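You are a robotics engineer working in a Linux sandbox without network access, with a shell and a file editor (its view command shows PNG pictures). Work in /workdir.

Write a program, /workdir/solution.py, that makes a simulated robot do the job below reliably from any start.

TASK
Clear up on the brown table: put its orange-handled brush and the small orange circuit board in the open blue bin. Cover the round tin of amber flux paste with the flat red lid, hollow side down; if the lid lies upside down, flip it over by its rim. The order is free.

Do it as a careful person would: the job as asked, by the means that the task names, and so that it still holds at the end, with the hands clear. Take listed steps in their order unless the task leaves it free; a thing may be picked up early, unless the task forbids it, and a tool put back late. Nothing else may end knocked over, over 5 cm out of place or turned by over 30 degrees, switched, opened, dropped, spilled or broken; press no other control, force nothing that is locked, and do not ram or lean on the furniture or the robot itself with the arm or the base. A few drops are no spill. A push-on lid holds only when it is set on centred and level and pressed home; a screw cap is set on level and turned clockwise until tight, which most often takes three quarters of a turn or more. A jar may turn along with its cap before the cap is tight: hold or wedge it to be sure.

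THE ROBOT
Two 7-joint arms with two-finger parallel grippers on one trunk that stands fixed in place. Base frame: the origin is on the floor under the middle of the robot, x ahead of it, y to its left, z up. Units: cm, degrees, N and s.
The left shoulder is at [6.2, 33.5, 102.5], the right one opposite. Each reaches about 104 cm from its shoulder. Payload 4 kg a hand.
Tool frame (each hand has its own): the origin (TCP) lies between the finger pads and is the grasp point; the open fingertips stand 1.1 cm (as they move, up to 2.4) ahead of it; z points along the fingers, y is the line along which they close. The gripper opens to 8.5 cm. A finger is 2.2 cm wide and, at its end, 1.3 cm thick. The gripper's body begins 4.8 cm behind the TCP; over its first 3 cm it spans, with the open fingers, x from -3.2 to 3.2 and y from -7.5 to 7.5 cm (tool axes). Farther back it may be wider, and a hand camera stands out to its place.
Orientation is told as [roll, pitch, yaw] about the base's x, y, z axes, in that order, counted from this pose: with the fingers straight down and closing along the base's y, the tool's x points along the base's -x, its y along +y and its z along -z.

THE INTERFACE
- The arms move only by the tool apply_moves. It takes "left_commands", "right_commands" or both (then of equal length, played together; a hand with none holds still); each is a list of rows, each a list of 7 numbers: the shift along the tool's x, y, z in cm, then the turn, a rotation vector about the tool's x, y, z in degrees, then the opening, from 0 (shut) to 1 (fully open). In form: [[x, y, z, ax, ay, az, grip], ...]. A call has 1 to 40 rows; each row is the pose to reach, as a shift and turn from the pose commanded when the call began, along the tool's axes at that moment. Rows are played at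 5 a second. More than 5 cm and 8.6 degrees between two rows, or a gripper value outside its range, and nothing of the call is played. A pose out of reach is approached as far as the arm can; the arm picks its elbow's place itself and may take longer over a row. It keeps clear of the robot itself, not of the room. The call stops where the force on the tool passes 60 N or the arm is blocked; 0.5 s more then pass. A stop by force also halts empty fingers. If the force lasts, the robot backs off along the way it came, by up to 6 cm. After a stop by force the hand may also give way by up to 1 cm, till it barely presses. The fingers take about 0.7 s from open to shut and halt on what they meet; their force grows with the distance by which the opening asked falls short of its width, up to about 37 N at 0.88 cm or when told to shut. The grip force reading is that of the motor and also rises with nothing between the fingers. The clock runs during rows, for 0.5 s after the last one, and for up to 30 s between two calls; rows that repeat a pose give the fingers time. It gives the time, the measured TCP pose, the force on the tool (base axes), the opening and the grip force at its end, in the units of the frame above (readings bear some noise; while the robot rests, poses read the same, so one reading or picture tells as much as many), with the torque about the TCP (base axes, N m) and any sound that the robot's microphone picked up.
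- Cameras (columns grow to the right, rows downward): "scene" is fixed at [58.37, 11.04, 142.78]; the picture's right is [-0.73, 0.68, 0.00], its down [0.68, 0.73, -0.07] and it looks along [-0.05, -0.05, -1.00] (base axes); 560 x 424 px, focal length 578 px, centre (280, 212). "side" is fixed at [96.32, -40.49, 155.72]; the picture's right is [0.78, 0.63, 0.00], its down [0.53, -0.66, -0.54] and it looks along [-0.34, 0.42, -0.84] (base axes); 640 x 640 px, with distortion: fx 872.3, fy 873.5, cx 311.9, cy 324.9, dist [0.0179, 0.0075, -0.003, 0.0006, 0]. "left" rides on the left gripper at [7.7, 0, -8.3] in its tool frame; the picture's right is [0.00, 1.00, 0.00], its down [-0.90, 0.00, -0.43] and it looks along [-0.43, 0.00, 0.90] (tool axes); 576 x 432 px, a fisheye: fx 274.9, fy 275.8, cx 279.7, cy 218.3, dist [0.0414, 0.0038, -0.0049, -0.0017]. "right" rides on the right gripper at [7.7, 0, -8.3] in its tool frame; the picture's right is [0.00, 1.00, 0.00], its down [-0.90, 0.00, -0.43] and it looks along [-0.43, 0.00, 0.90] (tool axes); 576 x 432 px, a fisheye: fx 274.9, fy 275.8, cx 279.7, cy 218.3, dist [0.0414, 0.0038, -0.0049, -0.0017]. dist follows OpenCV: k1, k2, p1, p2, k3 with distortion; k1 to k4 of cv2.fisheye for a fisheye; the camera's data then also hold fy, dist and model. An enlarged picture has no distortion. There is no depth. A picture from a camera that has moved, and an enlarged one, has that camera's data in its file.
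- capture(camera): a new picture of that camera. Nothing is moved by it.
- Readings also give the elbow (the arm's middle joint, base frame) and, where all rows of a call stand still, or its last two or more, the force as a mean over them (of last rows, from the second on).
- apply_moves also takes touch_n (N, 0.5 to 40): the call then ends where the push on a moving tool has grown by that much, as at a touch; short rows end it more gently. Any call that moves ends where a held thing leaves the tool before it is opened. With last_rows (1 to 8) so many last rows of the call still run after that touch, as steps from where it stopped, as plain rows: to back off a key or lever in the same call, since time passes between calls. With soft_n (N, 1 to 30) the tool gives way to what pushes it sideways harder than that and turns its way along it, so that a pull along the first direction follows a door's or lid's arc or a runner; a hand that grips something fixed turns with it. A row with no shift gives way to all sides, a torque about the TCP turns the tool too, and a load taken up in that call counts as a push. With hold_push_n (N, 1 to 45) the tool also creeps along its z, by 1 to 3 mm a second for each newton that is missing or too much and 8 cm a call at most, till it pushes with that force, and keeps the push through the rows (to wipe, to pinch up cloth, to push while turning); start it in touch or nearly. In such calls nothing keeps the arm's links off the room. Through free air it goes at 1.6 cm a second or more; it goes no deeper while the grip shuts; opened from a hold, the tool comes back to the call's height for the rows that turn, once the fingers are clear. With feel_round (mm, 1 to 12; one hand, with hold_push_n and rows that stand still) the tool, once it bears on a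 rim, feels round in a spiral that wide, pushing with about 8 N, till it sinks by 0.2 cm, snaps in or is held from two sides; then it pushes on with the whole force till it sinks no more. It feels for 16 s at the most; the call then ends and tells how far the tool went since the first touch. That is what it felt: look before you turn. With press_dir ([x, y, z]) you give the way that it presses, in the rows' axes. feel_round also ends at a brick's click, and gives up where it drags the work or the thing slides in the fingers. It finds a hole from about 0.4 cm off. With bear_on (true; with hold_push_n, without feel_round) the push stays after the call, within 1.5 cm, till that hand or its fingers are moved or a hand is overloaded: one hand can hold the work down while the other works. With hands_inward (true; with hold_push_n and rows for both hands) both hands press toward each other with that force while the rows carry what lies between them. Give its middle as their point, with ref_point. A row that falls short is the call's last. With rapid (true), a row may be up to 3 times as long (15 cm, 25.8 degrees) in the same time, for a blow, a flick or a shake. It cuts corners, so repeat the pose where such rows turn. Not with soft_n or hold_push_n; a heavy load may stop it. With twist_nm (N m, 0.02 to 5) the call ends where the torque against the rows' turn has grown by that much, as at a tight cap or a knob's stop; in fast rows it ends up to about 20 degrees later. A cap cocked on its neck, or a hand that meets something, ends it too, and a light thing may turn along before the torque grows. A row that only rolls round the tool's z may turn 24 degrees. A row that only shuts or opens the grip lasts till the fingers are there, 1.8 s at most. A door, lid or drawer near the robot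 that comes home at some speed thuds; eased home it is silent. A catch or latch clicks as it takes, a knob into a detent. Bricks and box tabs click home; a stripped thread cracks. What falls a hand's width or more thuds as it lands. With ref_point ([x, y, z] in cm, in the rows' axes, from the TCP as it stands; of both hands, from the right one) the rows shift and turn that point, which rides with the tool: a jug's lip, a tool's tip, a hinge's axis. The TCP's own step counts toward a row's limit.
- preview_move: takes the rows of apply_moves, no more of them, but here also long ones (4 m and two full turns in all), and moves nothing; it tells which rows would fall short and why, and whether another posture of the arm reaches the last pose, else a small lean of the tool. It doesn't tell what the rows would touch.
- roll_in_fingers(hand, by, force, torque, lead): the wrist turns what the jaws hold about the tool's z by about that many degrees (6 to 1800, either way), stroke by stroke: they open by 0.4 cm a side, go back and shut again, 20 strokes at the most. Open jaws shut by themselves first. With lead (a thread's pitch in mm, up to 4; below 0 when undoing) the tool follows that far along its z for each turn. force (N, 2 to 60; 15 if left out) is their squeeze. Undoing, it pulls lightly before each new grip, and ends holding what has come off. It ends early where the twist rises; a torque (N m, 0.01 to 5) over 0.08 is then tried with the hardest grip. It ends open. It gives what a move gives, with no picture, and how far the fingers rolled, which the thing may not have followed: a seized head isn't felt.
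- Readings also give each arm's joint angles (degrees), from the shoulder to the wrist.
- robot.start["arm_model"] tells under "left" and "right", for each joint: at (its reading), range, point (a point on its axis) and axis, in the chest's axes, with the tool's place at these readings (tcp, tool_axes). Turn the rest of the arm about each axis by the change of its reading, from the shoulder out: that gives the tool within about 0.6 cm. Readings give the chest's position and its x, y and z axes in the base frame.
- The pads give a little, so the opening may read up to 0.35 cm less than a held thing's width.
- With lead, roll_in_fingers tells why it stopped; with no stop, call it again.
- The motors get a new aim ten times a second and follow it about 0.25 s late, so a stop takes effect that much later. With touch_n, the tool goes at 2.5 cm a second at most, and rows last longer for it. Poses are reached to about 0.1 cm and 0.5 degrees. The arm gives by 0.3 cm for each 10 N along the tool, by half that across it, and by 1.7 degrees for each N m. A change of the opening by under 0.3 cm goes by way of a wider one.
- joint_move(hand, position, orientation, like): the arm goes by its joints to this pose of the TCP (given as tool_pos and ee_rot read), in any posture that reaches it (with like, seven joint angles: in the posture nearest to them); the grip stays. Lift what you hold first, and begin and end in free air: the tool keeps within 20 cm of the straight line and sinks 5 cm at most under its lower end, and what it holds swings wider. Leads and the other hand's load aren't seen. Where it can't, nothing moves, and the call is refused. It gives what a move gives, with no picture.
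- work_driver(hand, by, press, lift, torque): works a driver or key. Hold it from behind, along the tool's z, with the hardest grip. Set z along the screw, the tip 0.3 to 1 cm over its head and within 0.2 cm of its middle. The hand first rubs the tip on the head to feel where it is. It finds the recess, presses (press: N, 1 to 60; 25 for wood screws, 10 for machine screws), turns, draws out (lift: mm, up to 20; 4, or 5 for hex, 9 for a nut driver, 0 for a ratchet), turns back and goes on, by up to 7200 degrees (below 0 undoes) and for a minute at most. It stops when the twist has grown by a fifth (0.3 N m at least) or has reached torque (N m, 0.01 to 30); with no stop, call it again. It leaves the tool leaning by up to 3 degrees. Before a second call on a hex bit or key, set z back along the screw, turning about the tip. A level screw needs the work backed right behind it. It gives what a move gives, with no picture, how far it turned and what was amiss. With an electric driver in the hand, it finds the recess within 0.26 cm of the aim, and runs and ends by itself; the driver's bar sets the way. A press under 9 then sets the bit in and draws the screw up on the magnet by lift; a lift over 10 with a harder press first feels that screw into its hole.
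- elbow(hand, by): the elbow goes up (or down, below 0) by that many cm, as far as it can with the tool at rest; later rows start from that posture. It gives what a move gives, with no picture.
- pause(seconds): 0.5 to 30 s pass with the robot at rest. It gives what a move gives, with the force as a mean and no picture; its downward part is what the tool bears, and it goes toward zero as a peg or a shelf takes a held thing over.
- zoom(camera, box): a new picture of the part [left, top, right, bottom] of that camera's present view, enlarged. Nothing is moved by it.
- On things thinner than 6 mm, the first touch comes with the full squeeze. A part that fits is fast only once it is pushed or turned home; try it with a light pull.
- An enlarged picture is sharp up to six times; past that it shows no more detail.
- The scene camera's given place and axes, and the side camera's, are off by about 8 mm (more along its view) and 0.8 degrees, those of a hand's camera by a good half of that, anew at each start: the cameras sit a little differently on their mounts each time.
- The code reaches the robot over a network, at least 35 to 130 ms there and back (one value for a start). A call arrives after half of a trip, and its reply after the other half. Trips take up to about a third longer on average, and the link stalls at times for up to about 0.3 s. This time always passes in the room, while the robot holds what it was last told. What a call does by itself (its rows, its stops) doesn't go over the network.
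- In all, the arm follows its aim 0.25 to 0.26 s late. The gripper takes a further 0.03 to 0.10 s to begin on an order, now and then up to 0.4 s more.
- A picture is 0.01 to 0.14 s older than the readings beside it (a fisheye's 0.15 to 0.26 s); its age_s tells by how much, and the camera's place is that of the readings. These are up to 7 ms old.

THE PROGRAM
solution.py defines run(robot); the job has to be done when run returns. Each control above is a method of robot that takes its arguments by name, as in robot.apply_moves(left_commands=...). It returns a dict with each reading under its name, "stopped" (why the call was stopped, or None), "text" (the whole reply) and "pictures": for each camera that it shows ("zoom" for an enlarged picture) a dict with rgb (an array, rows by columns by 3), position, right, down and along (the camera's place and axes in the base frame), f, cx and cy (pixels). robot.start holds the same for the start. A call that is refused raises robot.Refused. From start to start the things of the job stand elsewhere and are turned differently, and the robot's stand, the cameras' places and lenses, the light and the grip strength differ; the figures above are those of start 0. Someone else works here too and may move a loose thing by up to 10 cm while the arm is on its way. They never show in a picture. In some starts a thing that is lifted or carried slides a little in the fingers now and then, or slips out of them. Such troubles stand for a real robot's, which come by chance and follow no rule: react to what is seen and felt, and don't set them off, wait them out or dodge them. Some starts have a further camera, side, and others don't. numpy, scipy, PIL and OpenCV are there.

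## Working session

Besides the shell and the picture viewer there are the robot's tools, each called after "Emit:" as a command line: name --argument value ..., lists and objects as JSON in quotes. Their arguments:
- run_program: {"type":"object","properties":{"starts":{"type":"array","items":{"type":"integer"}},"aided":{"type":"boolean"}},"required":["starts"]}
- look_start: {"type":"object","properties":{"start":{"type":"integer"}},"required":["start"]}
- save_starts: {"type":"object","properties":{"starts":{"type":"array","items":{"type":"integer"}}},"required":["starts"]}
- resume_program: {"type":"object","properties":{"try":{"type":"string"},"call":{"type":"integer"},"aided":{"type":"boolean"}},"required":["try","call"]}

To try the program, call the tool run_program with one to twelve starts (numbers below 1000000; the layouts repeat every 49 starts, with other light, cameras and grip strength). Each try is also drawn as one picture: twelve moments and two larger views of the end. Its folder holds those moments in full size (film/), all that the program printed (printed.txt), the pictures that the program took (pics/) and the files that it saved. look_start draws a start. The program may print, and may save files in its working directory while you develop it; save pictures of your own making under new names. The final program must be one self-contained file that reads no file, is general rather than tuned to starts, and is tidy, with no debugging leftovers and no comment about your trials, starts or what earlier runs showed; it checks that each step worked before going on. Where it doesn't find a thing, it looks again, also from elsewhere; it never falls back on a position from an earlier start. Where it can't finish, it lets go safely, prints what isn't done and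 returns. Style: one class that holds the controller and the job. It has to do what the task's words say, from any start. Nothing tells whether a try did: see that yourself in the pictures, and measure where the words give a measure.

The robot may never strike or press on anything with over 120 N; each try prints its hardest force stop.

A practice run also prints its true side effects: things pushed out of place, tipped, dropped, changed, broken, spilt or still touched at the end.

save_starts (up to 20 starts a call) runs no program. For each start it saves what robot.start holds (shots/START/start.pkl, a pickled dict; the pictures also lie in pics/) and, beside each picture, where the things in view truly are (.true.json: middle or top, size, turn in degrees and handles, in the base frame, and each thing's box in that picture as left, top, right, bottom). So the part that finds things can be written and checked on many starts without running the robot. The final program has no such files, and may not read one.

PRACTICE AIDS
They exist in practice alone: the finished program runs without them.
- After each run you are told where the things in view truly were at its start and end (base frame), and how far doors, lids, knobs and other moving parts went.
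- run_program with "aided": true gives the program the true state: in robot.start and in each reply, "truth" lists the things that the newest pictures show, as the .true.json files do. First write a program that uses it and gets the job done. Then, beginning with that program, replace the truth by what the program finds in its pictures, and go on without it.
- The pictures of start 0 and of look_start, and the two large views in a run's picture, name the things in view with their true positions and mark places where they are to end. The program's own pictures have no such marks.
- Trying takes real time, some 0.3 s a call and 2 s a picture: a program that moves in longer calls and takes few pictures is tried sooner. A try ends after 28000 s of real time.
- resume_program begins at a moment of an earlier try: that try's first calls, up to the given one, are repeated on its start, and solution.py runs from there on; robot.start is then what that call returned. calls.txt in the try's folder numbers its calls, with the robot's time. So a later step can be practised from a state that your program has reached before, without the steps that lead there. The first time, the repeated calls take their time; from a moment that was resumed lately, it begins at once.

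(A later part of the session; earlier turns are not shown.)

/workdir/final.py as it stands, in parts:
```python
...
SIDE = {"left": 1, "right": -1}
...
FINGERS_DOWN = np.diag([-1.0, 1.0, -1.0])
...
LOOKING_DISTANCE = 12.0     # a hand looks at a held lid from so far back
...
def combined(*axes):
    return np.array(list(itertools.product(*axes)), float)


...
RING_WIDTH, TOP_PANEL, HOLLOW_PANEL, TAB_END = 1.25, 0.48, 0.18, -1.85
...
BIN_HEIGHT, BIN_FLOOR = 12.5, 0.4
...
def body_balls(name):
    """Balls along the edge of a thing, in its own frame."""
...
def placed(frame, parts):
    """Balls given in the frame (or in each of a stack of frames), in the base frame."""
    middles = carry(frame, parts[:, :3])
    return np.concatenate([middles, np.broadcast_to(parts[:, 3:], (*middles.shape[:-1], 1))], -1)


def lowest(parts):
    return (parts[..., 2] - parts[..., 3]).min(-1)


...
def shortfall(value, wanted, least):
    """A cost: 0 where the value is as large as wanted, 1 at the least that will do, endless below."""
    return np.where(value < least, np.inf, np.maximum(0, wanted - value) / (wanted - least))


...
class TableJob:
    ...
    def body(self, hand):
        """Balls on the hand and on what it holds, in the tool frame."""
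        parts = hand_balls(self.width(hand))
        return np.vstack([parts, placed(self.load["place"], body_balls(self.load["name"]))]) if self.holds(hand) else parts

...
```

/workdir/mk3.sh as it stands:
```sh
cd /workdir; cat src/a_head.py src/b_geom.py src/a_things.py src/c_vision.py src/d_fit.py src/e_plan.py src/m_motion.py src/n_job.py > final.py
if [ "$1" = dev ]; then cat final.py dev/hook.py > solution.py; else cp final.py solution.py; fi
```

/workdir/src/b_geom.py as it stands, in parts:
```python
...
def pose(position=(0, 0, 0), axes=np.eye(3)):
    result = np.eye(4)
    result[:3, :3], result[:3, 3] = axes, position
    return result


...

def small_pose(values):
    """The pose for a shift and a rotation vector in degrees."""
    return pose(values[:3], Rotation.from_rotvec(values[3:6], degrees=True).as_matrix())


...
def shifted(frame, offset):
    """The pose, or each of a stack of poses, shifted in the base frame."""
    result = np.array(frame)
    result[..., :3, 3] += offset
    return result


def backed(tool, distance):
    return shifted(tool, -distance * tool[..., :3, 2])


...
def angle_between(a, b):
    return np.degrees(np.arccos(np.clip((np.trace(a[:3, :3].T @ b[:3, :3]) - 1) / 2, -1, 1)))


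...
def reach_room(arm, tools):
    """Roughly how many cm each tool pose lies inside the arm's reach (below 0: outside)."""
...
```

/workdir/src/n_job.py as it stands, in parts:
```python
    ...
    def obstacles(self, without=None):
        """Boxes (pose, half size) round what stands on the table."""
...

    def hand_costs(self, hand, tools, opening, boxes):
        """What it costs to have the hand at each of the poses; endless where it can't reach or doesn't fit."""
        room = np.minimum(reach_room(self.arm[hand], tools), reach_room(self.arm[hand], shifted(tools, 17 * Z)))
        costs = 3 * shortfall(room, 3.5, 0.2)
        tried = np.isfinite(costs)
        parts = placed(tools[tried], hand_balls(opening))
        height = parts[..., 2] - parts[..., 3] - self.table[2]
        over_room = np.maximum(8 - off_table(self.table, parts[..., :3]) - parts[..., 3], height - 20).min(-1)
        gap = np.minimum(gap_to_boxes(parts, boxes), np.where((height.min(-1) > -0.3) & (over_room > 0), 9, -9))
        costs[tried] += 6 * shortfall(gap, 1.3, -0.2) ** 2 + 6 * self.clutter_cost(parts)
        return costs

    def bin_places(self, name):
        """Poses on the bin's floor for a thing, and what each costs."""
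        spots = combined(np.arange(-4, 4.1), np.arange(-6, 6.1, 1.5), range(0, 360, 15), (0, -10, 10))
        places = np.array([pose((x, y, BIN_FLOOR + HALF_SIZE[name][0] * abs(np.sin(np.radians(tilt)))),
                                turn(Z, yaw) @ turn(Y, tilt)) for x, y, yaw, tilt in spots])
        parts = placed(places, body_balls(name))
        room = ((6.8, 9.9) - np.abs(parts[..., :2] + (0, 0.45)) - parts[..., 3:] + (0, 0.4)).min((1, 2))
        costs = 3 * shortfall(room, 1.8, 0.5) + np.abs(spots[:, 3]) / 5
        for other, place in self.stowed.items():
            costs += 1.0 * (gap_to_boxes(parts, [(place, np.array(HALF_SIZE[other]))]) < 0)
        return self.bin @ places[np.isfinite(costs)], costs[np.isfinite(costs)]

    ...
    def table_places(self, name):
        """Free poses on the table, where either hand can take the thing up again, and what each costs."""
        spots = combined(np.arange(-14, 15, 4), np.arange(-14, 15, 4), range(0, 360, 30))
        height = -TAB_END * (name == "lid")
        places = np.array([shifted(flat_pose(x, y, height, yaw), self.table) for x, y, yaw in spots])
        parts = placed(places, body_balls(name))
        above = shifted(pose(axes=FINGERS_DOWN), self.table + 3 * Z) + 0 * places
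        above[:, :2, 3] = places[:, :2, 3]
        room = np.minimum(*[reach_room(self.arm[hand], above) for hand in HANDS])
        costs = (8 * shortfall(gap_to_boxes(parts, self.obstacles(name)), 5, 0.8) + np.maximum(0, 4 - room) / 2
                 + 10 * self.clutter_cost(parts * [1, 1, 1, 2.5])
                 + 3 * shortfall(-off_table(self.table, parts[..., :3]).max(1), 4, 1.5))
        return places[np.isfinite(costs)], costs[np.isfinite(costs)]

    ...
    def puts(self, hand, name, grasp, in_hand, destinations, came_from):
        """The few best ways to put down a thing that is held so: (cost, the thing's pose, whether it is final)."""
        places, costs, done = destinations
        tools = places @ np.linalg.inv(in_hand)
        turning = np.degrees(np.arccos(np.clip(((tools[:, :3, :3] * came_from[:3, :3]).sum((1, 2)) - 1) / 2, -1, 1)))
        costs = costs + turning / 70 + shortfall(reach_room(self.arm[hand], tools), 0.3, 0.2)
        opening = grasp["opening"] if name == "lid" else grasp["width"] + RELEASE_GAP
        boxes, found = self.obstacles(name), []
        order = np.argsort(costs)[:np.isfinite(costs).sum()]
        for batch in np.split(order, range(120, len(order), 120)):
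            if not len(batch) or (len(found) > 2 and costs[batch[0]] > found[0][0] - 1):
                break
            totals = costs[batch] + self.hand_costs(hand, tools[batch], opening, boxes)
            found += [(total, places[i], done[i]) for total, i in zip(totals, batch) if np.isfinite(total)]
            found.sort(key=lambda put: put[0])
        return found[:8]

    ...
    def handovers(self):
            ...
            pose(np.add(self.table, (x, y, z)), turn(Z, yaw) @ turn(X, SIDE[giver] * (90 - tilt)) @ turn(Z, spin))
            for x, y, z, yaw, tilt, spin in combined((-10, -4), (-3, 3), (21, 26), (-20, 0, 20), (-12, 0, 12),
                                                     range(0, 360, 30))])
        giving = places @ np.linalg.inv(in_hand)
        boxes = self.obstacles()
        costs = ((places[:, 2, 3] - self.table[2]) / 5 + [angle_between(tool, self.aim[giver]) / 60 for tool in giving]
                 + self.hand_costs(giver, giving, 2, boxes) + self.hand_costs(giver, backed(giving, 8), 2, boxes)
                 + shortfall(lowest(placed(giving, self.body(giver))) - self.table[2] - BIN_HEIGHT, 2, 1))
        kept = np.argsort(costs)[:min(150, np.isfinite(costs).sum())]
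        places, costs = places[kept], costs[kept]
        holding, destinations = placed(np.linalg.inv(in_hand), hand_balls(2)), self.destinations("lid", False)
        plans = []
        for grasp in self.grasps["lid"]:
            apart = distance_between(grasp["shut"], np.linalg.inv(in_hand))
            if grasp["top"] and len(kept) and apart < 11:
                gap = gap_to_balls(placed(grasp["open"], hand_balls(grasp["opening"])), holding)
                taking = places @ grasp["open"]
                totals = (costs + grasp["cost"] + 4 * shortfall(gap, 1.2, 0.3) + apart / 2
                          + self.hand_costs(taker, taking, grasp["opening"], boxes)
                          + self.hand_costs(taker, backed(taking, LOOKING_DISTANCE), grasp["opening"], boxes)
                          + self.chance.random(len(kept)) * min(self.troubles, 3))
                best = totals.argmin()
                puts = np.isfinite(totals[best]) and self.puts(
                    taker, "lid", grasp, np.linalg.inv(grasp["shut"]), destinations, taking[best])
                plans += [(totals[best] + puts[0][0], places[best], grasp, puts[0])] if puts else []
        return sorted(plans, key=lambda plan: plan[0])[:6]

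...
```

```bash
cd /workdir && cat src/c_vision.py src/d_fit.py; cat t7.py; cat t8.py; cat tab2.py; cat mont.py; cat pr.sh; ls dev
```

```text
# ---------------------------------------------------------------- cameras

def project(view, points):
    seen = within(view["camera"], points)
    return view["centre"] + view["f"] * seen[..., :2] / np.maximum(seen[..., 2:], 0.5)


def rays(view, pixels):
    flat = (np.asarray(pixels, float) - view["centre"]) / view["f"]
    return unit(np.concatenate([flat, np.ones_like(flat[..., :1])], -1) @ view["camera"][:3, :3].T)


def meeting_points(eyes, ways):
    """For pairs of rays (2, n, 3): the midpoint of their nearest approach, and the angle by which they miss."""
    normal = np.cross(ways[0], ways[1])
    gap, size = eyes[1] - eyes[0], (normal ** 2).sum(-1) + 1e-9
    depths = np.array([(np.cross(gap, way) * normal).sum(-1) / size for way in ways[::-1]])
    miss = (gap * normal).sum(-1) / np.sqrt(size) / np.abs(depths).mean(0)
    return (eyes + depths[..., None] * ways).mean(0), np.where(depths.min(0) > 5, miss, 1.0)


def calibrate(views):
    """How each hand's camera sits on its mount, from features seen twice, and where those features are."""
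    sift = cv2.SIFT_create(contrastThreshold=0.02)
    features = [sift.detectAndCompute(cv2.cvtColor(view["rgb"], cv2.COLOR_RGB2GRAY), None) for view in views]
    pairs, sights = [], []
    for pair in itertools.combinations(range(len(views)), 2):
        (points_a, looks_a), (points_b, looks_b) = (features[i] for i in pair)
        for best, second in cv2.BFMatcher().knnMatch(looks_a, looks_b, 2):
            if best.distance < 0.75 * second.distance:
                pairs.append(pair)
                sights.append([[*(points[k].pt - views[i]["centre"] - 0.25) / views[i]["f"], 1] for i, points, k in zip(
                    pair, (points_a, points_b), (best.queryIdx, best.trainIdx))])
    pairs, sights = np.array(pairs).T, unit(np.swapaxes(sights, 0, 1))

    def mounts(values):
        return {hand: small_pose(part) for hand, part in zip(HANDS, values.reshape(2, 6))}

    def meet(values, used):
        cameras = np.array([view["nominal"] @ mounts(values)[view["hand"]] for view in views])[pairs[:, used]]
        return meeting_points(cameras[..., :3, 3], (cameras[..., :3, :3] @ sights[:, used, :, None])[..., 0])

    values, every = np.zeros(12), slice(None)
    for gate in (0.05, 0.015, 0.005):
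        used = np.abs(meet(values, every)[1]) < gate
        values = least_squares(lambda v: np.append(meet(v, used)[1] * 4 / gate, v * 3), values, loss="cauchy").x
    points, miss = meet(values, every)
    return mounts(values), points[np.abs(miss) < 0.003]


# ---------------------------------------------------------------- finding things in pictures

def colour_masks(rgb):
    """Where the picture is red (the lid), blue (the bin) and orange to amber (board, handle, paste)."""
    r, g, b = np.moveaxis(cv2.GaussianBlur(rgb.astype(np.float32), (0, 0), 0.5), 2, 0)
    yellowness = (g - b) / np.maximum(r - b, 1)
    tests = {"red": (r - g, (r - np.maximum(g, b) > 0.2 * r + 8) & (yellowness < 0.17)),
             "blue": (b - r, (b - r > 0.22 * b + 6) & (b - g > 0.15 * b)),
             "orange": (r - b, (r - b > 0.33 * r + 10) & (yellowness > 0.25) & (yellowness < 0.85))}
    masks = {}
    for name, (strength, passed) in tests.items():
        passed &= strength > 0.42 * cv2.dilate(strength * passed, np.ones((3, 3)))
        masks[name] = cv2.morphologyEx(passed.astype(np.uint8), cv2.MORPH_OPEN, np.ones((3, 3)))
    return masks


def with_masks(view):
    """Adds the colour masks to the view, and "clear": where neither the picture's border nor a hand is near."""
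    clear = np.pad(np.ones(np.array(view["rgb"].shape[:2]) - 8, np.uint8), 4)
    for tool, opening in view["hands"].values():
        parts = hand_balls(opening)
        middles = carry(tool, parts[:, :3])
        for pixel, depth, radius in zip(project(view, middles), within(view["camera"], middles)[:, 2], parts[:, 3]):
            if depth > radius + 2.5:
                cv2.circle(clear, pixel.astype(int).tolist(), int(view["f"] * (1.15 * radius + 0.3) / depth), 0, -1)
    return dict(view, clear=clear, **colour_masks(view["rgb"]))


def sample(image, pixels, order=0):
    """The image's values at the pixels, 0 beyond its border."""
    return ndimage.map_coordinates(image, [pixels[..., 1], pixels[..., 0]], order=order)


def grown(mask, pixels):
    size = 2 * int(pixels) + 1
    return cv2.dilate(mask.astype(np.uint8), cv2.getStructuringElement(cv2.MORPH_ELLIPSE, (size, size)))


def silhouette(view, points):
    corners = cv2.convexHull(project(view, points).clip(-5000, 5000).astype(np.int32))
    return cv2.fillConvexPoly(np.zeros_like(view["clear"]), corners, 1)


def coloured_spots(views, colour, table):
    """Points over the table that have the colour in as many views as any."""
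    reach = np.arange(-TABLE_HALF - 4, TABLE_HALF + 4, 1.5)
    points = table + combined(reach, reach, np.arange(0.7, 18, 1.5))
    votes = sum(sample(grown(view[colour], 3), project(view, points)).astype(int) for view in views)
    return points[votes >= max(2, np.sort(votes)[-15])]


def tangent_planes(view, colour, spots, clear):
    """Planes through the camera that touch the coloured patches at the spots all round.

    Each is a normal, an offset, and whether the patch ends in the clear there or may go on behind something.
    """
    labels = cv2.connectedComponents(view[colour])[1]
    mask = np.isin(labels, sample(labels, project(view, spots))) & (labels > 0)
    if mask.sum() < 80:
        return np.zeros((0, 5))
    hull = cv2.convexHull(cv2.findNonZero(mask.astype(np.uint8)))[:, 0].astype(float)
    sides = np.roll(hull, -1, 0) - hull
    long = sides[np.linalg.norm(sides, axis=1) > 0.08 * np.linalg.norm(sides, axis=1).sum()]
    angles = np.concatenate([np.radians(np.arange(0, 360, 9)), np.repeat(np.arctan2(-long[:, 0], long[:, 1]), 2)])
    ways = np.column_stack([np.cos(angles), np.sin(angles)])
    touching = hull[(ways @ hull.T).argmax(1)]
    reach = ((touching - view["centre"]) * ways).sum(1) + 0.1
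    normals = unit(np.column_stack([ways, -reach / view["f"]])) @ view["camera"][:3, :3].T
    return np.column_stack([normals, normals @ view["camera"][:3, 3], sample(clear, touching)])


def outline_misfit(planes, shape, poses):
    """From 0 to about 1: how badly the shape, in each pose, touches the planes."""
    beyond = (carry(poses, shape) @ planes[:, :3].T).max(1) - planes[:, 3]
    counted = np.where(beyond > 0, planes[:, 4], 2) * beyond ** 2 / (beyond ** 2 + 0.2 ** 2)
    return counted.sum(1) / max(planes[:, 4].sum(), 1)


def fit_outline(planes, shape, seeds, upright=False, widest=2.0):
    """Move each seed pose till the shape touches the planes. It may pass a plane where it is hidden from view.

    Gives the poses, the best first, and their misfits.
    """
    normals, offsets, free = planes[:, :3], planes[:, 3], planes[:, 4]
    poses, moving = np.array(seeds), np.array([1, 1, 0, 0, 0, 1]) if upright else np.ones(6)
    for scale in np.geomspace(widest, 0.12, 26):
        arms = shape @ poses[:, :3, :3].transpose(0, 2, 1)
        arms = np.take_along_axis(arms, (normals @ arms.transpose(0, 2, 1)).argmax(2)[..., None], 1)
        beyond = ((arms + poses[:, None, :3, 3]) * normals).sum(2) - offsets
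        weights = np.where(beyond > 0, free / (1 + (beyond / scale) ** 2) ** 1.5, 1 / (1 + (beyond / scale / 2) ** 2))
        slopes = np.concatenate([np.broadcast_to(normals, arms.shape), np.cross(arms, normals) / 6], 2) * moving
        weighted = (slopes * weights[..., None]).transpose(0, 2, 1)
        steps = -np.linalg.solve(weighted @ slopes + 0.3 * np.eye(6), weighted @ beyond[..., None])[..., 0]
        poses[:, :3, 3] += steps[:, :3]
        poses[:, :3, :3] = Rotation.from_rotvec(steps[:, 3:] / 6).as_matrix() @ poses[:, :3, :3]
    misfits = outline_misfit(planes, shape, poses)
    order = np.argsort(misfits)
    return poses[order], misfits[order]


def bin_planes(views, spots):
    return np.vstack([tangent_planes(view, "blue", spots, view["clear"] & ~grown(view["red"], 4)) for view in views])


def find_bin(views, table):
    """The bin's pose, or None. Its low wall is at the end through which more is seen that is not blue."""
    spots = coloured_spots(views, "blue", table)
    if not len(spots):
        return None
    seeds = [flat_pose(*spots.mean(0)[:2], table[2], yaw) for yaw in range(0, 180, 20)]
    poses, misfits = fit_outline(bin_planes(views, spots), BIN_SHAPE, seeds, upright=True)

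    def openness(place):
        gap = carry(place, combined(np.arange(-5, 5.5), (-11.4,), np.arange(8, 11.8, 0.6)))
        return sum(sample(view["clear"] & ~grown(view["blue"] | view["red"], 1) & (view["rgb"].max(2) > 70),
                          project(view, gap)).sum() for view in views)

    return max(poses[0], poses[0] @ flat_pose(0, 0, 0, 180), key=openness) if misfits[0] < 0.8 else None


def lid_planes(views, spots, bin_place):
    planes = []
    for view in views:
        edges = project(view, carry(bin_place, BIN_EDGES)).clip(-5000, 5000).astype(np.int32)
        thickness = int(0.8 * view["f"] / distance_between(view["camera"], bin_place)) + 2
        clear = cv2.polylines(view["clear"].copy(), [edges], True, 0, thickness)
        planes.append(tangent_planes(view, "red", spots, clear))
    return np.vstack(planes)


def ring_vote(views, lid):
    """From -1 to 1: whether the shading of the raised ring shows on the face that this pose makes the top."""
    votes, insets = [], np.arange(1.2, 2.7, 0.1)
    for view in views:
        facing = unit(within(lid, view["camera"][:3, 3]))[2]
        shading, usable, ripples = np.log(view["rgb"][..., :2].sum(2) + 10.0), view["red"] & view["clear"], []
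        for normal, half in ((X, 2.2), (-X, 2.2), (Y, 5), (-Y, 5)):
            strip = (normal * (np.abs(normal) @ LID_HALF - insets)[:, None, None] + 0.6 * np.sign(facing) * Z
                     + np.cross(Z, normal) * np.linspace(-half, half, 15)[:, None])
            pixels = project(view, carry(lid, strip))
            whole = sample(usable, pixels).all(0)
            if whole.sum() > 5:
                profile = np.median(sample(shading, pixels, order=1)[:, whole], axis=1)
                ripples.append(np.std(profile - np.polyval(np.polyfit(insets, profile, 1), insets)))
        if abs(facing) > 0.6 and len(ripples) > 2:
            votes.append(np.sign(facing) * np.clip(np.log(np.sort(ripples)[:2].mean() / 0.015 + 1e-6) * 2, -1, 1))
    return sum(votes) / max(len(votes), 2)


def refit_lid(planes, guess):
    """The lid's pose near the guess, and its misfit."""
    nudges = [pose(shift * Z, turn(X, roll)) for shift in (-0.7, 0, 0.7) for roll in (-8, 0, 8)]
    poses, misfits = fit_outline(planes, LID_SHAPE, guess @ np.array(nudges), widest=0.5)
    return poses[0], misfits[0]


def find_lid(views, table, bin_place):
    """The pose of the lid at rest, or None."""
    spots = coloured_spots(views, "red", table)
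    if not len(spots):
        return None
    planes = lid_planes(views, spots, bin_place)
    seeds = [pose(spots.mean(0), Rotation.from_euler("xyz", angles, degrees=True).as_matrix())
             for angles in combined(range(0, 360, 60), (-50, 0, 50), range(0, 180, 45))]
    rough = fit_outline(planes, LID_SHAPE, seeds)[0][0]
    either_way_up = [refit_lid(planes, guess) for guess in (rough, rough @ pose(-0.5 * Z, turn(X, 180)))]
    lid, misfit = min(either_way_up, key=lambda fit: fit[1] - 0.12 * ring_vote(views, fit[0]))
    return lid if misfit < 0.7 and carry(lid, LID_SHAPE)[:, 2].min() > table[2] - 0.8 else None


# ---------------------------------------------------------------- maps of the table top

def map_points(middle, reach, cell):
    """A level grid about the middle, indexed by x and y."""
    steps = cell * np.arange(-round(reach / cell), round(reach / cell) + 1)
    return middle + np.stack(np.meshgrid(steps, steps, [0], indexing="ij"), -1)[:, :, 0]


def seen_from(view, points, *images):
    pixels = project(view, points).astype(np.float32)
    return [cv2.remap(image.astype(np.float32), pixels, None, cv2.INTER_LINEAR) for image in images]


def best_match(evidence, template, points):
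    match = cv2.filter2D(evidence.astype(np.float32), -1, template.astype(np.float32), borderType=cv2.BORDER_CONSTANT)
    return match.max(), points[np.unravel_index(match.argmax(), match.shape)]


def find_table(views, features):
    """The middle of the table top: the level that bears most features, and on it a dark square amid pale floor."""
    heights = features[np.all(np.abs(features - WORKPLACE) < (30, 30, 20), axis=1), 2]
    if len(heights) < 40:
        return None
    level = max(heights, key=lambda z: (np.abs(heights - z) < 0.3).sum())
    points = map_points([*WORKPLACE[:2], np.median(heights[np.abs(heights - level) < 0.5])], 45, 0.25)
    grey, seen = np.sum([seen_from(view, points, view["rgb"].min(2) * free, free) for view in views
                         for free in [view["clear"] & ~view["blue"] & ~view["red"]]], axis=0)
    grey = grey / np.maximum(seen, 0.01)
    beyond = np.abs(map_points(np.zeros(3), TABLE_HALF + 2, 0.25)).max(2) - TABLE_HALF
    return best_match((grey - np.median(grey[seen > 0])) * (seen > 0), np.sign(beyond) * (beyond > -2), points)[1]


def off_table(table, points):
    return np.abs(points - table)[..., :2].max(-1) - TABLE_HALF


def open_view(view, bin_place):
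    """Where the view shows the table top rather than a hand, the lid or the bin."""
    return view["clear"] & ~grown(view["red"], 2) & ~silhouette(view, carry(bin_place, BIN_SHAPE * 1.02))


def orange_evidence(views, frees, points):
    """At each point: 1 where the views show orange, -1 where they don't, 0 where it is hidden."""
    orange, seen = np.sum([seen_from(view, points, view["orange"] & free, free) for view, free in zip(views, frees)], 0)
    return np.minimum(2.6 * orange - seen, seen) / np.maximum(seen, 1)


def find_flat(name, views, table, bin_place, taken):
    """The best pose for a flat thing on the table, apart from the things taken, and its match (up to 1)."""
    frees = [open_view(view, bin_place) for view in views]
    middle, yaw = table + FACE_HEIGHT[name] * Z, 0
    span = {"tin": 1, "board": 180, "brush": 360}[name]
    for reach, cell, turns in ((TABLE_HALF + 5, 0.3, range(0, span, 8)), (10, 0.1, sorted(range(-5, 6), key=abs)[:span])):
        points = map_points(middle, reach, cell)
        evidence = orange_evidence(views, frees, points)
        evidence = np.where(off_table(table, points) > 0, np.minimum(evidence, 0), evidence)
        for other, place in taken.items():
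            evidence[grown(face_of(other, within(place, points)), 0.4 / cell) > 0] = -0.3
        matches = []
        for change in turns:
            face = face_of(name, map_points(np.zeros(3), 9, cell) @ turn(Z, yaw + change))
            rim = grown(face, 0.95 / cell) > grown(face, 0.15 / cell)
            matches.append((*best_match(evidence, (face / face.sum() - rim / rim.sum()) / 2, points), yaw + change))
        score, middle, yaw = max(matches, key=lambda match: match[0])
    return flat_pose(*middle[:2], table[2], yaw), score


def find_clutter(views, table, bin_place, things):
    """Points on the table, apart from the things, where something is yellow or far darker or paler than around."""
    points = map_points(table + 0.3 * Z, TABLE_HALF - 0.6, 0.125)
    odd, seen = np.zeros((2, *points.shape[:2]))
    for view in views:
        rgb, free = seen_from(view, points, view["rgb"], open_view(view, bin_place))
        grey = cv2.GaussianBlur(rgb.mean(2), (0, 0), 1)
        contrast = (grey + 6) / (cv2.medianBlur(grey.astype(np.uint8), 21) + 6.0)
        yellow = rgb[..., 1] - rgb[..., 2] > 0.25 * rgb[..., 1] + 10
        odd += (free > 0.99) * (yellow | (contrast < 0.72) | (contrast > 1.45))
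        seen += free > 0.99
    lying = cv2.erode(((odd > 0.55 * seen) & (seen > 1)).astype(np.uint8), np.ones((3, 3)))
    points = points[::3, ::3][grown(lying, 2)[::3, ::3] > 0]
    for name, place in things.items():
        points = points[np.any(np.abs(within(place, points))[:, :2] > np.add(HALF_SIZE[name][:2], 0.8), axis=1)]
    return points


import sys,pickle,time,numpy as np,os
os.system('sh mk3.sh x')
exec(open('final.py').read())
from tab2 import truth
np.set_printoptions(precision=1,suppress=True,linewidth=200)
class R:
    class Refused(Exception): pass
def world(s):
    r=R(); r.start=pickle.load(open(f'shots/{s}/start.pkl','rb')); j=TableJob(r); T=truth(s)
    b=np.array(T['flat brush']['centre']); j.table=np.array([b[0]+6.8,b[1]+6.4,38.])
    t=T['parts bin']; j.bin=flat_pose(*t['centre'][:2],38,t['yaw'])
    for n,k,o in (('tin','tin of flux paste',0),('board','audio board',90),('brush','flat brush',0)):
        if k in T: j.things[n]=flat_pose(*T[k]['centre'][:2],38,T[k]['yaw']+o)
    t=T['lid']; best=None
    for a in range(0,360,10):
        Rm=turn([np.cos(np.radians(a)),np.sin(np.radians(a)),0],t['tilt'] if t['tilt']<90 else 180-t['tilt'])
        for y in range(0,180,2) :
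            A=Rm@turn(Z,y)@(np.eye(3) if t['tilt']<90 else turn(X,180))
            if abs((np.degrees(np.arctan2(A[1,0],A[0,0]))-t['yaw']+90)%180-90)>1.5: continue
            P=pose(t['centre'],A); p=carry(P,LID_SHAPE[:-8])[:,2]; pp=placed(P,body_balls('lid'))
            e=abs(p.min()-t['foot_top_z'][0])+abs(p.max()-t['foot_top_z'][1])+3*abs(gap_to_boxes(pp,[(j.bin@pose(m),h) for m,h in BIN_BOXES]))*(t['centre'][2]>42)-(A[1,2]>0)*(30<t['tilt']<150)
            if best is None or e<best[0]: best=(e,P)
    j.lid=best[1]; j.clutter=np.array([[b[0]+.4+dx,b[1]-3.9+dy,38.3,.1] for dx in(-.4,.4) for dy in (-.7,0,.7)])
    return j
def desc(p):
    c,h,g,put=p
    return f"{c:.1f} {h[0]} {'T' if g['top'] else 'H'}{g['cost']:.1f}"+('' if put is None else f" put{put[0]:.1f}{'' if put[2] else ' SPARE'}")
if __name__=='__main__':
  for s in map(int,sys.argv[1:]) if len(sys.argv)>1 else range(49):
    j=world(s); o=[]; t0=time.time()
    for step in range(6):
        if not j.undone(): break
        name,plans,aside=j.next_fetch()
        if not plans: o.append(name+' NONE'); break
        c,h,g,put=plans[0]; o.append(name+' '+desc(plans[0]))
        if put is None:
            j.aim[h]=shifted(j.lid@g['shut'],Z*17); j.load=dict(name='lid',hand=h,grasp=g,place=np.linalg.inv(g['shut'])); j.lid=None; j.reading=dict(j.reading,**{h+'_grip_width':.3})
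            hs=j.handovers(); j.load=None
            if not hs: o.append('HANDOVER NONE'); break
            put=hs[0][3]; o.append(f"ho{hs[0][0]:.1f} g{hs[0][2]['cost']:.1f} put{put[0]:.1f}{'' if put[2] else ' SPARE'}")
        if name=='lid':
            j.lid=put[1]
            if put[2]: j.covered_tin=j.things.pop('tin')
        elif put[2]: j.stowed[name]=np.linalg.inv(j.bin)@put[1]; j.things.pop(name)
        else: j.things[name]=put[1]
    print(s,' | '.join(o),f'{time.time()-t0:.0f}s',flush=True)
exec(open('t7.py').read().split("if __name__")[0])
j=world(7); P,c=j.bin_places('board'); print(len(P))
for hand in HANDS:
  for g in j.grasps['board']:
    T=P@g['shut']; room=reach_room(j.arm[hand],T); gap=gap_to_boxes(placed(T,hand_balls(7.2)),j.obstacles('board'))
    m=np.minimum(room,gap*5); k=m.argmax()
    if m[k]>-1: print(hand,g['shut'][:3,3],g['shut'][:3,2],g['shut'][0,0].round(1),room[k].round(1),gap[k].round(1),reach_room(j.arm[hand],shifted(T[k],17*Z)).round(1))
j=world(2); name,plans,aside='lid',j.picks('lid'),0
c,h,g,put=plans[0]
j.aim[h]=shifted(j.lid@g['shut'],Z*17); j.load=dict(name='lid',hand=h,grasp=g,place=np.linalg.inv(g['shut'])); j.lid=None
holding=placed(g['shut'],hand_balls(2))
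print([ (round(distance_between(q['shut'],g['shut']),1),gap_to_balls(placed(q['open'],hand_balls(2.9)),holding).round(1)) for q in j.grasps['lid'] if q['top']][::8])
for x,y,z in combined((-10,-4),(-3,3),(21,26)):
    L=pose(j.table+[x,y,z],turn(X,90)); print(x,y,z,[reach_room(j.arm['left'],L@pose(axes=turn(Z,s))@g['shut']).round(1).item() for s in (0,90,180,270)],[reach_room(j.arm['right'],backed(L@pose(axes=turn(Z,s))@j.grasps['lid'][18]['open'],12)).round(1).item() for s in (0,90,180,270)])
import json,glob,pickle,sys,os
def truth(s):
    T={}
    for f in glob.glob(f'shots/{s}/pics/*.true.json'):
        for t in json.load(open(f))['things']: T[t['name']]=t
    return T
if __name__=='__main__':
  for s in sorted(int(x) for x in os.listdir('shots')):
    if len(sys.argv)>1 and str(s) not in sys.argv[1:]: continue
    T=truth(s)
    st=pickle.load(open(f'shots/{s}/start.pkl','rb'))
    o=f"{s:3d} {'S' if 'side' in st['pictures'] else '-'}"
    for n,k in (('lid','L'),('parts bin','B'),('audio board','A'),('tin of flux paste','T'),('flat brush','R')):
        t=T.get(n)
        if t is None: o+=f' {k}:none'; continue
        c=t['centre']
        o+=f" {k}:{c[0]:.0f},{c[1]:.0f}"
        if k=='L' or t['tilt']>0: o+=f",{c[2]:.1f}"
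        if k!='T': o+=f" y{t['yaw']:.0f}"
        if k=='L' or t['tilt']>0: o+=f" t{t['tilt']}"
    print(o)
import sys,cv2,numpy as np
out,cols,sc=sys.argv[1],int(sys.argv[2]),float(sys.argv[3])
ims=[cv2.imread(f) for f in sys.argv[4:]]
ims=[cv2.resize(i,None,fx=sc,fy=sc,interpolation=cv2.INTER_AREA) for i in ims]
H=max(i.shape[0] for i in ims);W=max(i.shape[1] for i in ims)
ims=[cv2.copyMakeBorder(i,0,H-i.shape[0],0,W-i.shape[1],0) for i in ims]
while len(ims)%cols: ims.append(ims[0]*0)
cv2.imwrite(out,np.vstack([np.hstack(ims[i:i+cols]) for i in range(0,len(ims),cols)]))
n=$(ls -d runs/* | tail -1 | sed 's/_start.*//'); for f in ${n}_*; do echo == $f; cut -c1-${1:-200} $f/printed.txt; done
D.pkl
cnt
e1.py
e10.py
e2.py
e3.py
e4.py
e5.py
e6.py
e7.py
e8.py
e9.py
lib0.py
vg.py
```

View /workdir/start0/pics/000_side.png

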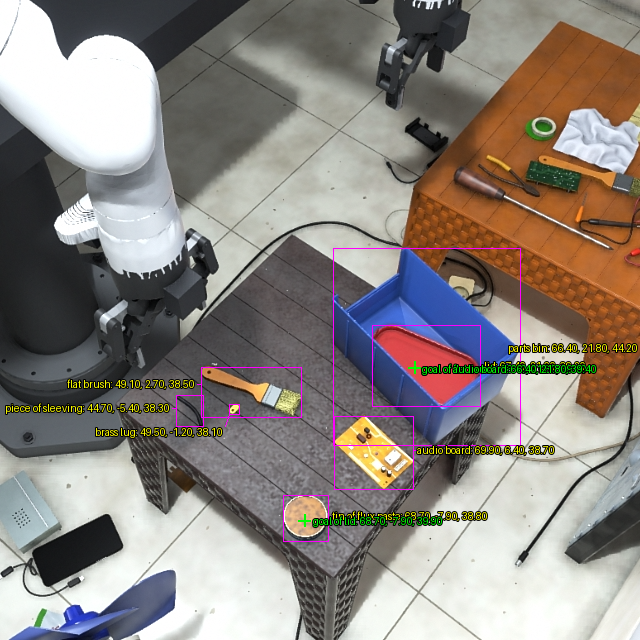

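```bash
cd /workdir && python3 - <<'E'
import re
def sub(f,a,b,n=1):
    s=open(f).read(); assert a in s,(f,a); open(f,'w').write(s.replace(a,b,n))
sub('src/b_geom.py','''def small_pose(values):''','''def many_poses(positions, order, angles):
    """A stack of poses from positions and from angles about the axes in that order, each turning the next along."""
    result = np.tile(np.eye(4), (len(angles), 1, 1))
    result[:, :3, :3], result[:, :3, 3] = Rotation.from_euler(order, angles, degrees=True).as_matrix(), positions
    return result


def small_pose(values):''')
sub('src/b_geom.py','''    return np.degrees(np.arccos(np.clip((np.trace(a[:3, :3].T @ b[:3, :3]) - 1) / 2, -1, 1)))''',
'''    return np.degrees(np.arccos(np.clip(((a[..., :3, :3] * b[..., :3, :3]).sum((-1, -2)) - 1) / 2, -1, 1)))''')
s=open('src/c_vision.py').read()
s=re.sub(r'def rays\(.*?\n\n\n','',s,flags=re.S,count=1); open('src/c_vision.py','w').write(s)
f='src/n_job.py'
sub(f,'''    def hand_costs(self, hand, tools, opening, boxes):
        """What it costs to have the hand at each of the poses; endless where it can't reach or doesn't fit."""
        room = np.minimum(reach_room(self.arm[hand], tools), reach_room(self.arm[hand], shifted(tools, 17 * Z)))''',
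'''    def hand_costs(self, hand, tools, opening, boxes, lift=17):
        """What it costs to have the hand at each of the poses; endless where it can't reach or doesn't fit."""
        room = np.minimum(reach_room(self.arm[hand], tools), reach_room(self.arm[hand], shifted(tools, lift * Z)))''')
s=open(f).read()
a=s.index('        spots = combined(np.arange(-4, 4.1)'); b=s.index('        for other, place in self.stowed.items()')
s=s[:a]+'''        spots = combined(np.arange(-4, 4.1), np.arange(-6, 6.1, 1.5), (0,), range(0, 360, 15), (0, -10, 10, -20, 20),
                         (0, -12, 12))
        places = many_poses(spots[:, :3], "ZYX", spots[:, 3:])
        places[:, 2, 3] = BIN_FLOOR - lowest(placed(places, body_balls(name)))
        parts = placed(places, body_balls(name))
        room = ((6.8, 10.3) - np.abs(parts[..., :2] + (0, 0.45)) - parts[..., 3:]).min((1, 2))
        costs = 3 * shortfall(room, 1.8, 0.5) + (spots[:, 4] / 8) ** 2 + np.abs(spots[:, 5]) / 5
'''+s[b:]
a=s.index('        spots = combined(np.arange(-14, 15, 4)'); b=s.index('        room = np.minimum(*[reach_room(self.arm[hand], above)')
s=s[:a]+'''        spots = combined(np.arange(-14, 15, 4), np.arange(-14, 15, 4), (-TAB_END * (name == "lid"),), range(0, 360, 30))
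        places = many_poses(self.table + spots[:, :3], "Z", spots[:, 3:])
        parts = placed(places, body_balls(name))
        above = places @ pose(2 * Z, FINGERS_DOWN)
'''+s[b:]
s=s.replace('''        turning = np.degrees(np.arccos(np.clip(((tools[:, :3, :3] * came_from[:3, :3]).sum((1, 2)) - 1) / 2, -1, 1)))
        costs = costs + turning / 70 +''','''        costs = costs + angle_between(tools, came_from) / 70 +''')
a=s.index('        places = np.array([\n            pose(np.add(self.table, (x, y, z))'); b=s.index('        kept = np.argsort(costs)')
s=s[:a]+'''        spots = combined((48, 54), (-4, 0, 4), self.table[2] + np.array([21, 25]), (-20, 0, 20),
                         SIDE[giver] * np.array([78, 90, 102]), range(0, 360, 20))
        places = many_poses(spots[:, :3], "ZXZ", spots[:, 3:])
        giving, boxes = places @ np.linalg.inv(in_hand), self.obstacles()
        costs = ((spots[:, 2] - self.table[2]) / 5 + angle_between(giving, self.aim[giver]) / 60
                 + sum(self.hand_costs(giver, backed(giving, back), 2, boxes, lift=0) for back in (0, 8))
                 + 6 * shortfall(reach_room(self.arm[taker], places @ pose(axes=FINGERS_DOWN)), 4, -8)
                 + shortfall(lowest(placed(giving, self.body(giver))) - self.table[2] - BIN_HEIGHT, 2, 1))
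'''+s[b:]
s=s.replace('''                          + self.hand_costs(taker, taking, grasp["opening"], boxes)
                          + self.hand_costs(taker, backed(taking, LOOKING_DISTANCE), grasp["opening"], boxes)
''','''                          + sum(self.hand_costs(taker, backed(taking, back), grasp["opening"], boxes, lift=0)
                                for back in (0, LOOKING_DISTANCE))
''')
open(f,'w').write(s)
E
time python3 t7.py
```

```text
0 lid 6.4 l H2.1 | ho19.6 g2.3 put7.1 | brush 3.0 l T1.2 put1.8 | lid 26.6 l T1.5 put25.1 SPARE | lid 25.0 l T0.0 put25.0 SPARE | lid 25.0 l T0.0 put25.0 SPARE | lid 25.0 l T0.0 put25.0 SPARE 13s
1 lid 1.5 l T0.0 put1.5 | board 5.8 l T2.0 put3.8 | brush 4.3 l T0.6 put3.5 15s
2 board 8.2 l T2.1 put4.4 | brush 4.6 l T0.6 put4.0 | lid 3.0 l H0.0 | ho16.0 g0.8 put3.5 6s
3 lid 9.8 l T1.5 put6.4 | board 5.8 l T2.0 put3.8 | brush 3.4 l T1.2 put2.2 9s
4 brush 7.2 l T1.2 put5.7 | lid 3.0 l H0.0 | ho23.7 g2.4 put9.5 | board 8.8 l T2.1 put6.7 11s
5 brush 6.2 l T0.6 put5.6 | lid 3.0 l H0.0 | ho19.1 g1.6 put7.6 | board 8.5 l T2.1 put6.3 11s
6 lid 1.2 r T0.8 put0.3 | board 9.3 l T2.0 put3.6 | brush 3.9 l T1.2 put2.7 6s
7 board 34.9 r T1.9 put32.9 SPARE | board 20.8 r T2.8 put18.0 | brush 10.6 l T0.6 put10.0 | lid 3.0 l H0.0 | ho13.8 g2.0 put1.3 6s
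8 board 10.4 l T2.0 put4.1 | brush 5.8 l T0.6 put5.2 | lid 3.0 l H0.0 | ho15.1 g2.4 put1.4 8s
9 lid 10.0 l T1.5 put6.1 | board 5.9 l T2.0 put3.9 | brush 3.4 l T1.2 put2.2 19s
10 board 9.0 l T3.4 put5.4 | lid 3.0 l H0.0 | ho19.1 g1.6 put7.4 | brush 6.8 l T1.2 put5.2 13s
11 lid 11.1 l T2.3 put8.8 | board 9.3 l T2.0 put3.5 | brush 3.4 l T0.6 put2.7 10s
12 board 8.2 l T2.1 put4.4 | brush 4.6 l T0.6 put4.0 | lid 3.0 l H0.0 | ho21.9 g0.8 put9.4 9s
13 lid 0.4 r T0.0 put0.4 | board 9.1 r T2.1 put5.4 | brush 3.5 l T0.6 put2.8 10s
14 lid 7.6 l H2.9 | ho18.7 g3.1 put5.4 | board 17.5 l T2.8 put8.6 | brush 3.9 l T0.6 put3.2 5s
15 brush 14.8 l T1.4 put13.4 | lid 3.0 l H0.0 | ho20.0 g2.0 put3.4 | board 17.2 l T2.8 put12.9 5s
16 brush 7.3 l T1.9 put5.2 | lid 3.0 l H0.0 | ho16.5 g2.4 put1.8 | board 8.4 l T2.0 put6.4 13s
17 lid 10.1 l T2.3 put7.5 | board 7.0 l T2.0 put3.5 | brush 4.0 l T1.2 put2.7 9s
18 lid 19.0 l T2.3 put16.7 | board 9.3 r T2.1 put5.6 | brush 3.8 l T1.2 put2.6 7s
19 lid 5.1 r T0.0 put2.6 | board 9.5 l T2.0 put3.8 | brush 3.6 l T1.2 put2.1 8s
20 brush 6.2 l T0.6 put5.6 | lid 3.0 l H0.0 | ho14.9 g0.8 put2.3 | board 9.8 l T2.1 put7.6 9s
21 lid 33.0 l T1.6 put26.7 | brush 2.5 l T0.6 put1.9 | lid 27.0 r T0.4 put26.6 SPARE | board 8.5 r T2.0 put6.4 | lid 25.9 l T0.0 put25.9 SPARE | lid 25.0 l T0.0 put25.0 SPARE 12s
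22 lid 16.2 l T1.2 put11.0 | board 8.9 l T2.0 put3.9 | brush 3.5 l T0.6 put2.9 7s
23 lid 4.6 l T0.8 put1.5 | board 6.2 r T2.0 put4.2 | brush 3.0 l T1.2 put1.7 11s
24 lid 4.1 l H0.9 | ho13.2 g0.8 put1.9 | board 6.9 r T2.0 put4.8 | brush 2.8 l T0.6 put2.2 15s
25 brush 6.2 l T0.6 put5.5 | lid 3.0 l H0.0 | ho17.5 g2.0 put4.6 | board 7.8 l T2.1 put5.6 8s
26 lid 6.2 r T0.0 put6.2 | board 9.5 l T2.0 put3.8 | brush 3.7 l T1.2 put2.1 6s
27 lid 8.1 r T0.8 put7.3 | board 9.8 l T2.0 put3.6 | brush 4.0 l T1.2 put2.7 6s
28 lid NONE 0s
29 brush 4.1 l T0.6 put3.5 | lid 3.0 l H0.0 | ho16.1 g1.2 put2.6 | board 7.3 l T2.0 put5.3 12s
30 brush 4.0 l T0.6 put3.4 | lid 3.0 l H0.0 | ho16.5 g0.8 put2.5 | board 6.7 l T2.0 put4.7 12s
31 lid 7.2 l H3.3 | ho14.6 g0.4 put2.6 | board 10.0 l T2.0 put3.7 | brush 4.8 l T2.0 put2.7 8s
32 lid 13.2 l T2.4 put8.9 | board 9.7 l T2.0 put3.4 | brush 3.2 l T0.6 put2.6 8s
33 brush 4.1 l T0.6 put3.5 | lid 3.0 l H0.0 | ho21.0 g0.8 put8.4 | board 6.7 l T2.0 put4.6 11s
34 lid 6.2 r T0.4 put5.8 | board 9.5 l T2.0 put3.8 | brush 3.9 l T1.2 put2.7 6s
35 brush 7.2 l T1.2 put5.7 | lid 3.0 l H0.0 | ho14.8 g0.8 put2.3 | board 14.1 l T2.1 put7.3 10s
36 lid 1.0 r T0.0 put1.0 | board 8.3 l T2.0 put4.1 | brush 3.0 l T1.2 put1.7 8s
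37 lid NONE 0s
38 lid 12.9 l T1.6 put6.3 | board 9.7 r T2.0 put4.0 | brush 2.6 l T0.6 put2.0 6s
39 lid 10.6 r T1.1 put9.5 | brush 2.4 l T0.6 put1.7 | lid 27.0 r T1.1 put25.9 SPARE | board 8.9 r T2.0 put4.4 | lid 25.3 r T0.0 put25.3 SPARE | lid 25.3 r T0.0 put25.3 SPARE 11s
40 lid 10.1 l T1.5 put7.6 | board 9.3 l T2.0 put3.6 | brush 2.8 l T0.6 put2.1 9s
41 board 9.8 l T2.1 put4.4 | brush 4.0 l T0.6 put3.4 | lid 4.4 l H0.9 | ho18.7 g0.8 put8.0 10s
42 lid 9.1 l T0.8 put5.4 | board 9.4 l T2.0 put3.7 | brush 3.4 l T0.6 put2.7 8s
43 lid 3.7 r T2.3 put1.4 | board 5.8 r T2.0 put3.6 | brush 2.3 l T0.6 put1.7 12s
44 board 11.8 l T1.9 put8.6 | brush 7.3 l T1.2 put5.7 | lid 3.0 l H0.0 | ho19.1 g1.6 put7.5 7s
45 board 9.1 l T2.1 put4.5 | brush 5.5 l T0.6 put4.8 | lid 3.0 l H0.0 | ho14.1 g2.0 put1.6 7s
46 lid 4.3 r T0.0 put4.3 | board 8.1 r T2.0 put6.1 | brush 2.4 l T0.6 put1.7 11s
47 lid 9.7 r T0.8 put8.9 | board 8.2 l T2.0 put3.6 | brush 3.0 l T1.2 put1.7 10s
48 lid 12.7 r T0.8 put11.8 | board 9.7 l T2.0 put3.4 | brush 3.0 l T1.2 put1.7 7s
real	7m39.519s
user	6m29.433s
sys	1m3.843s
```

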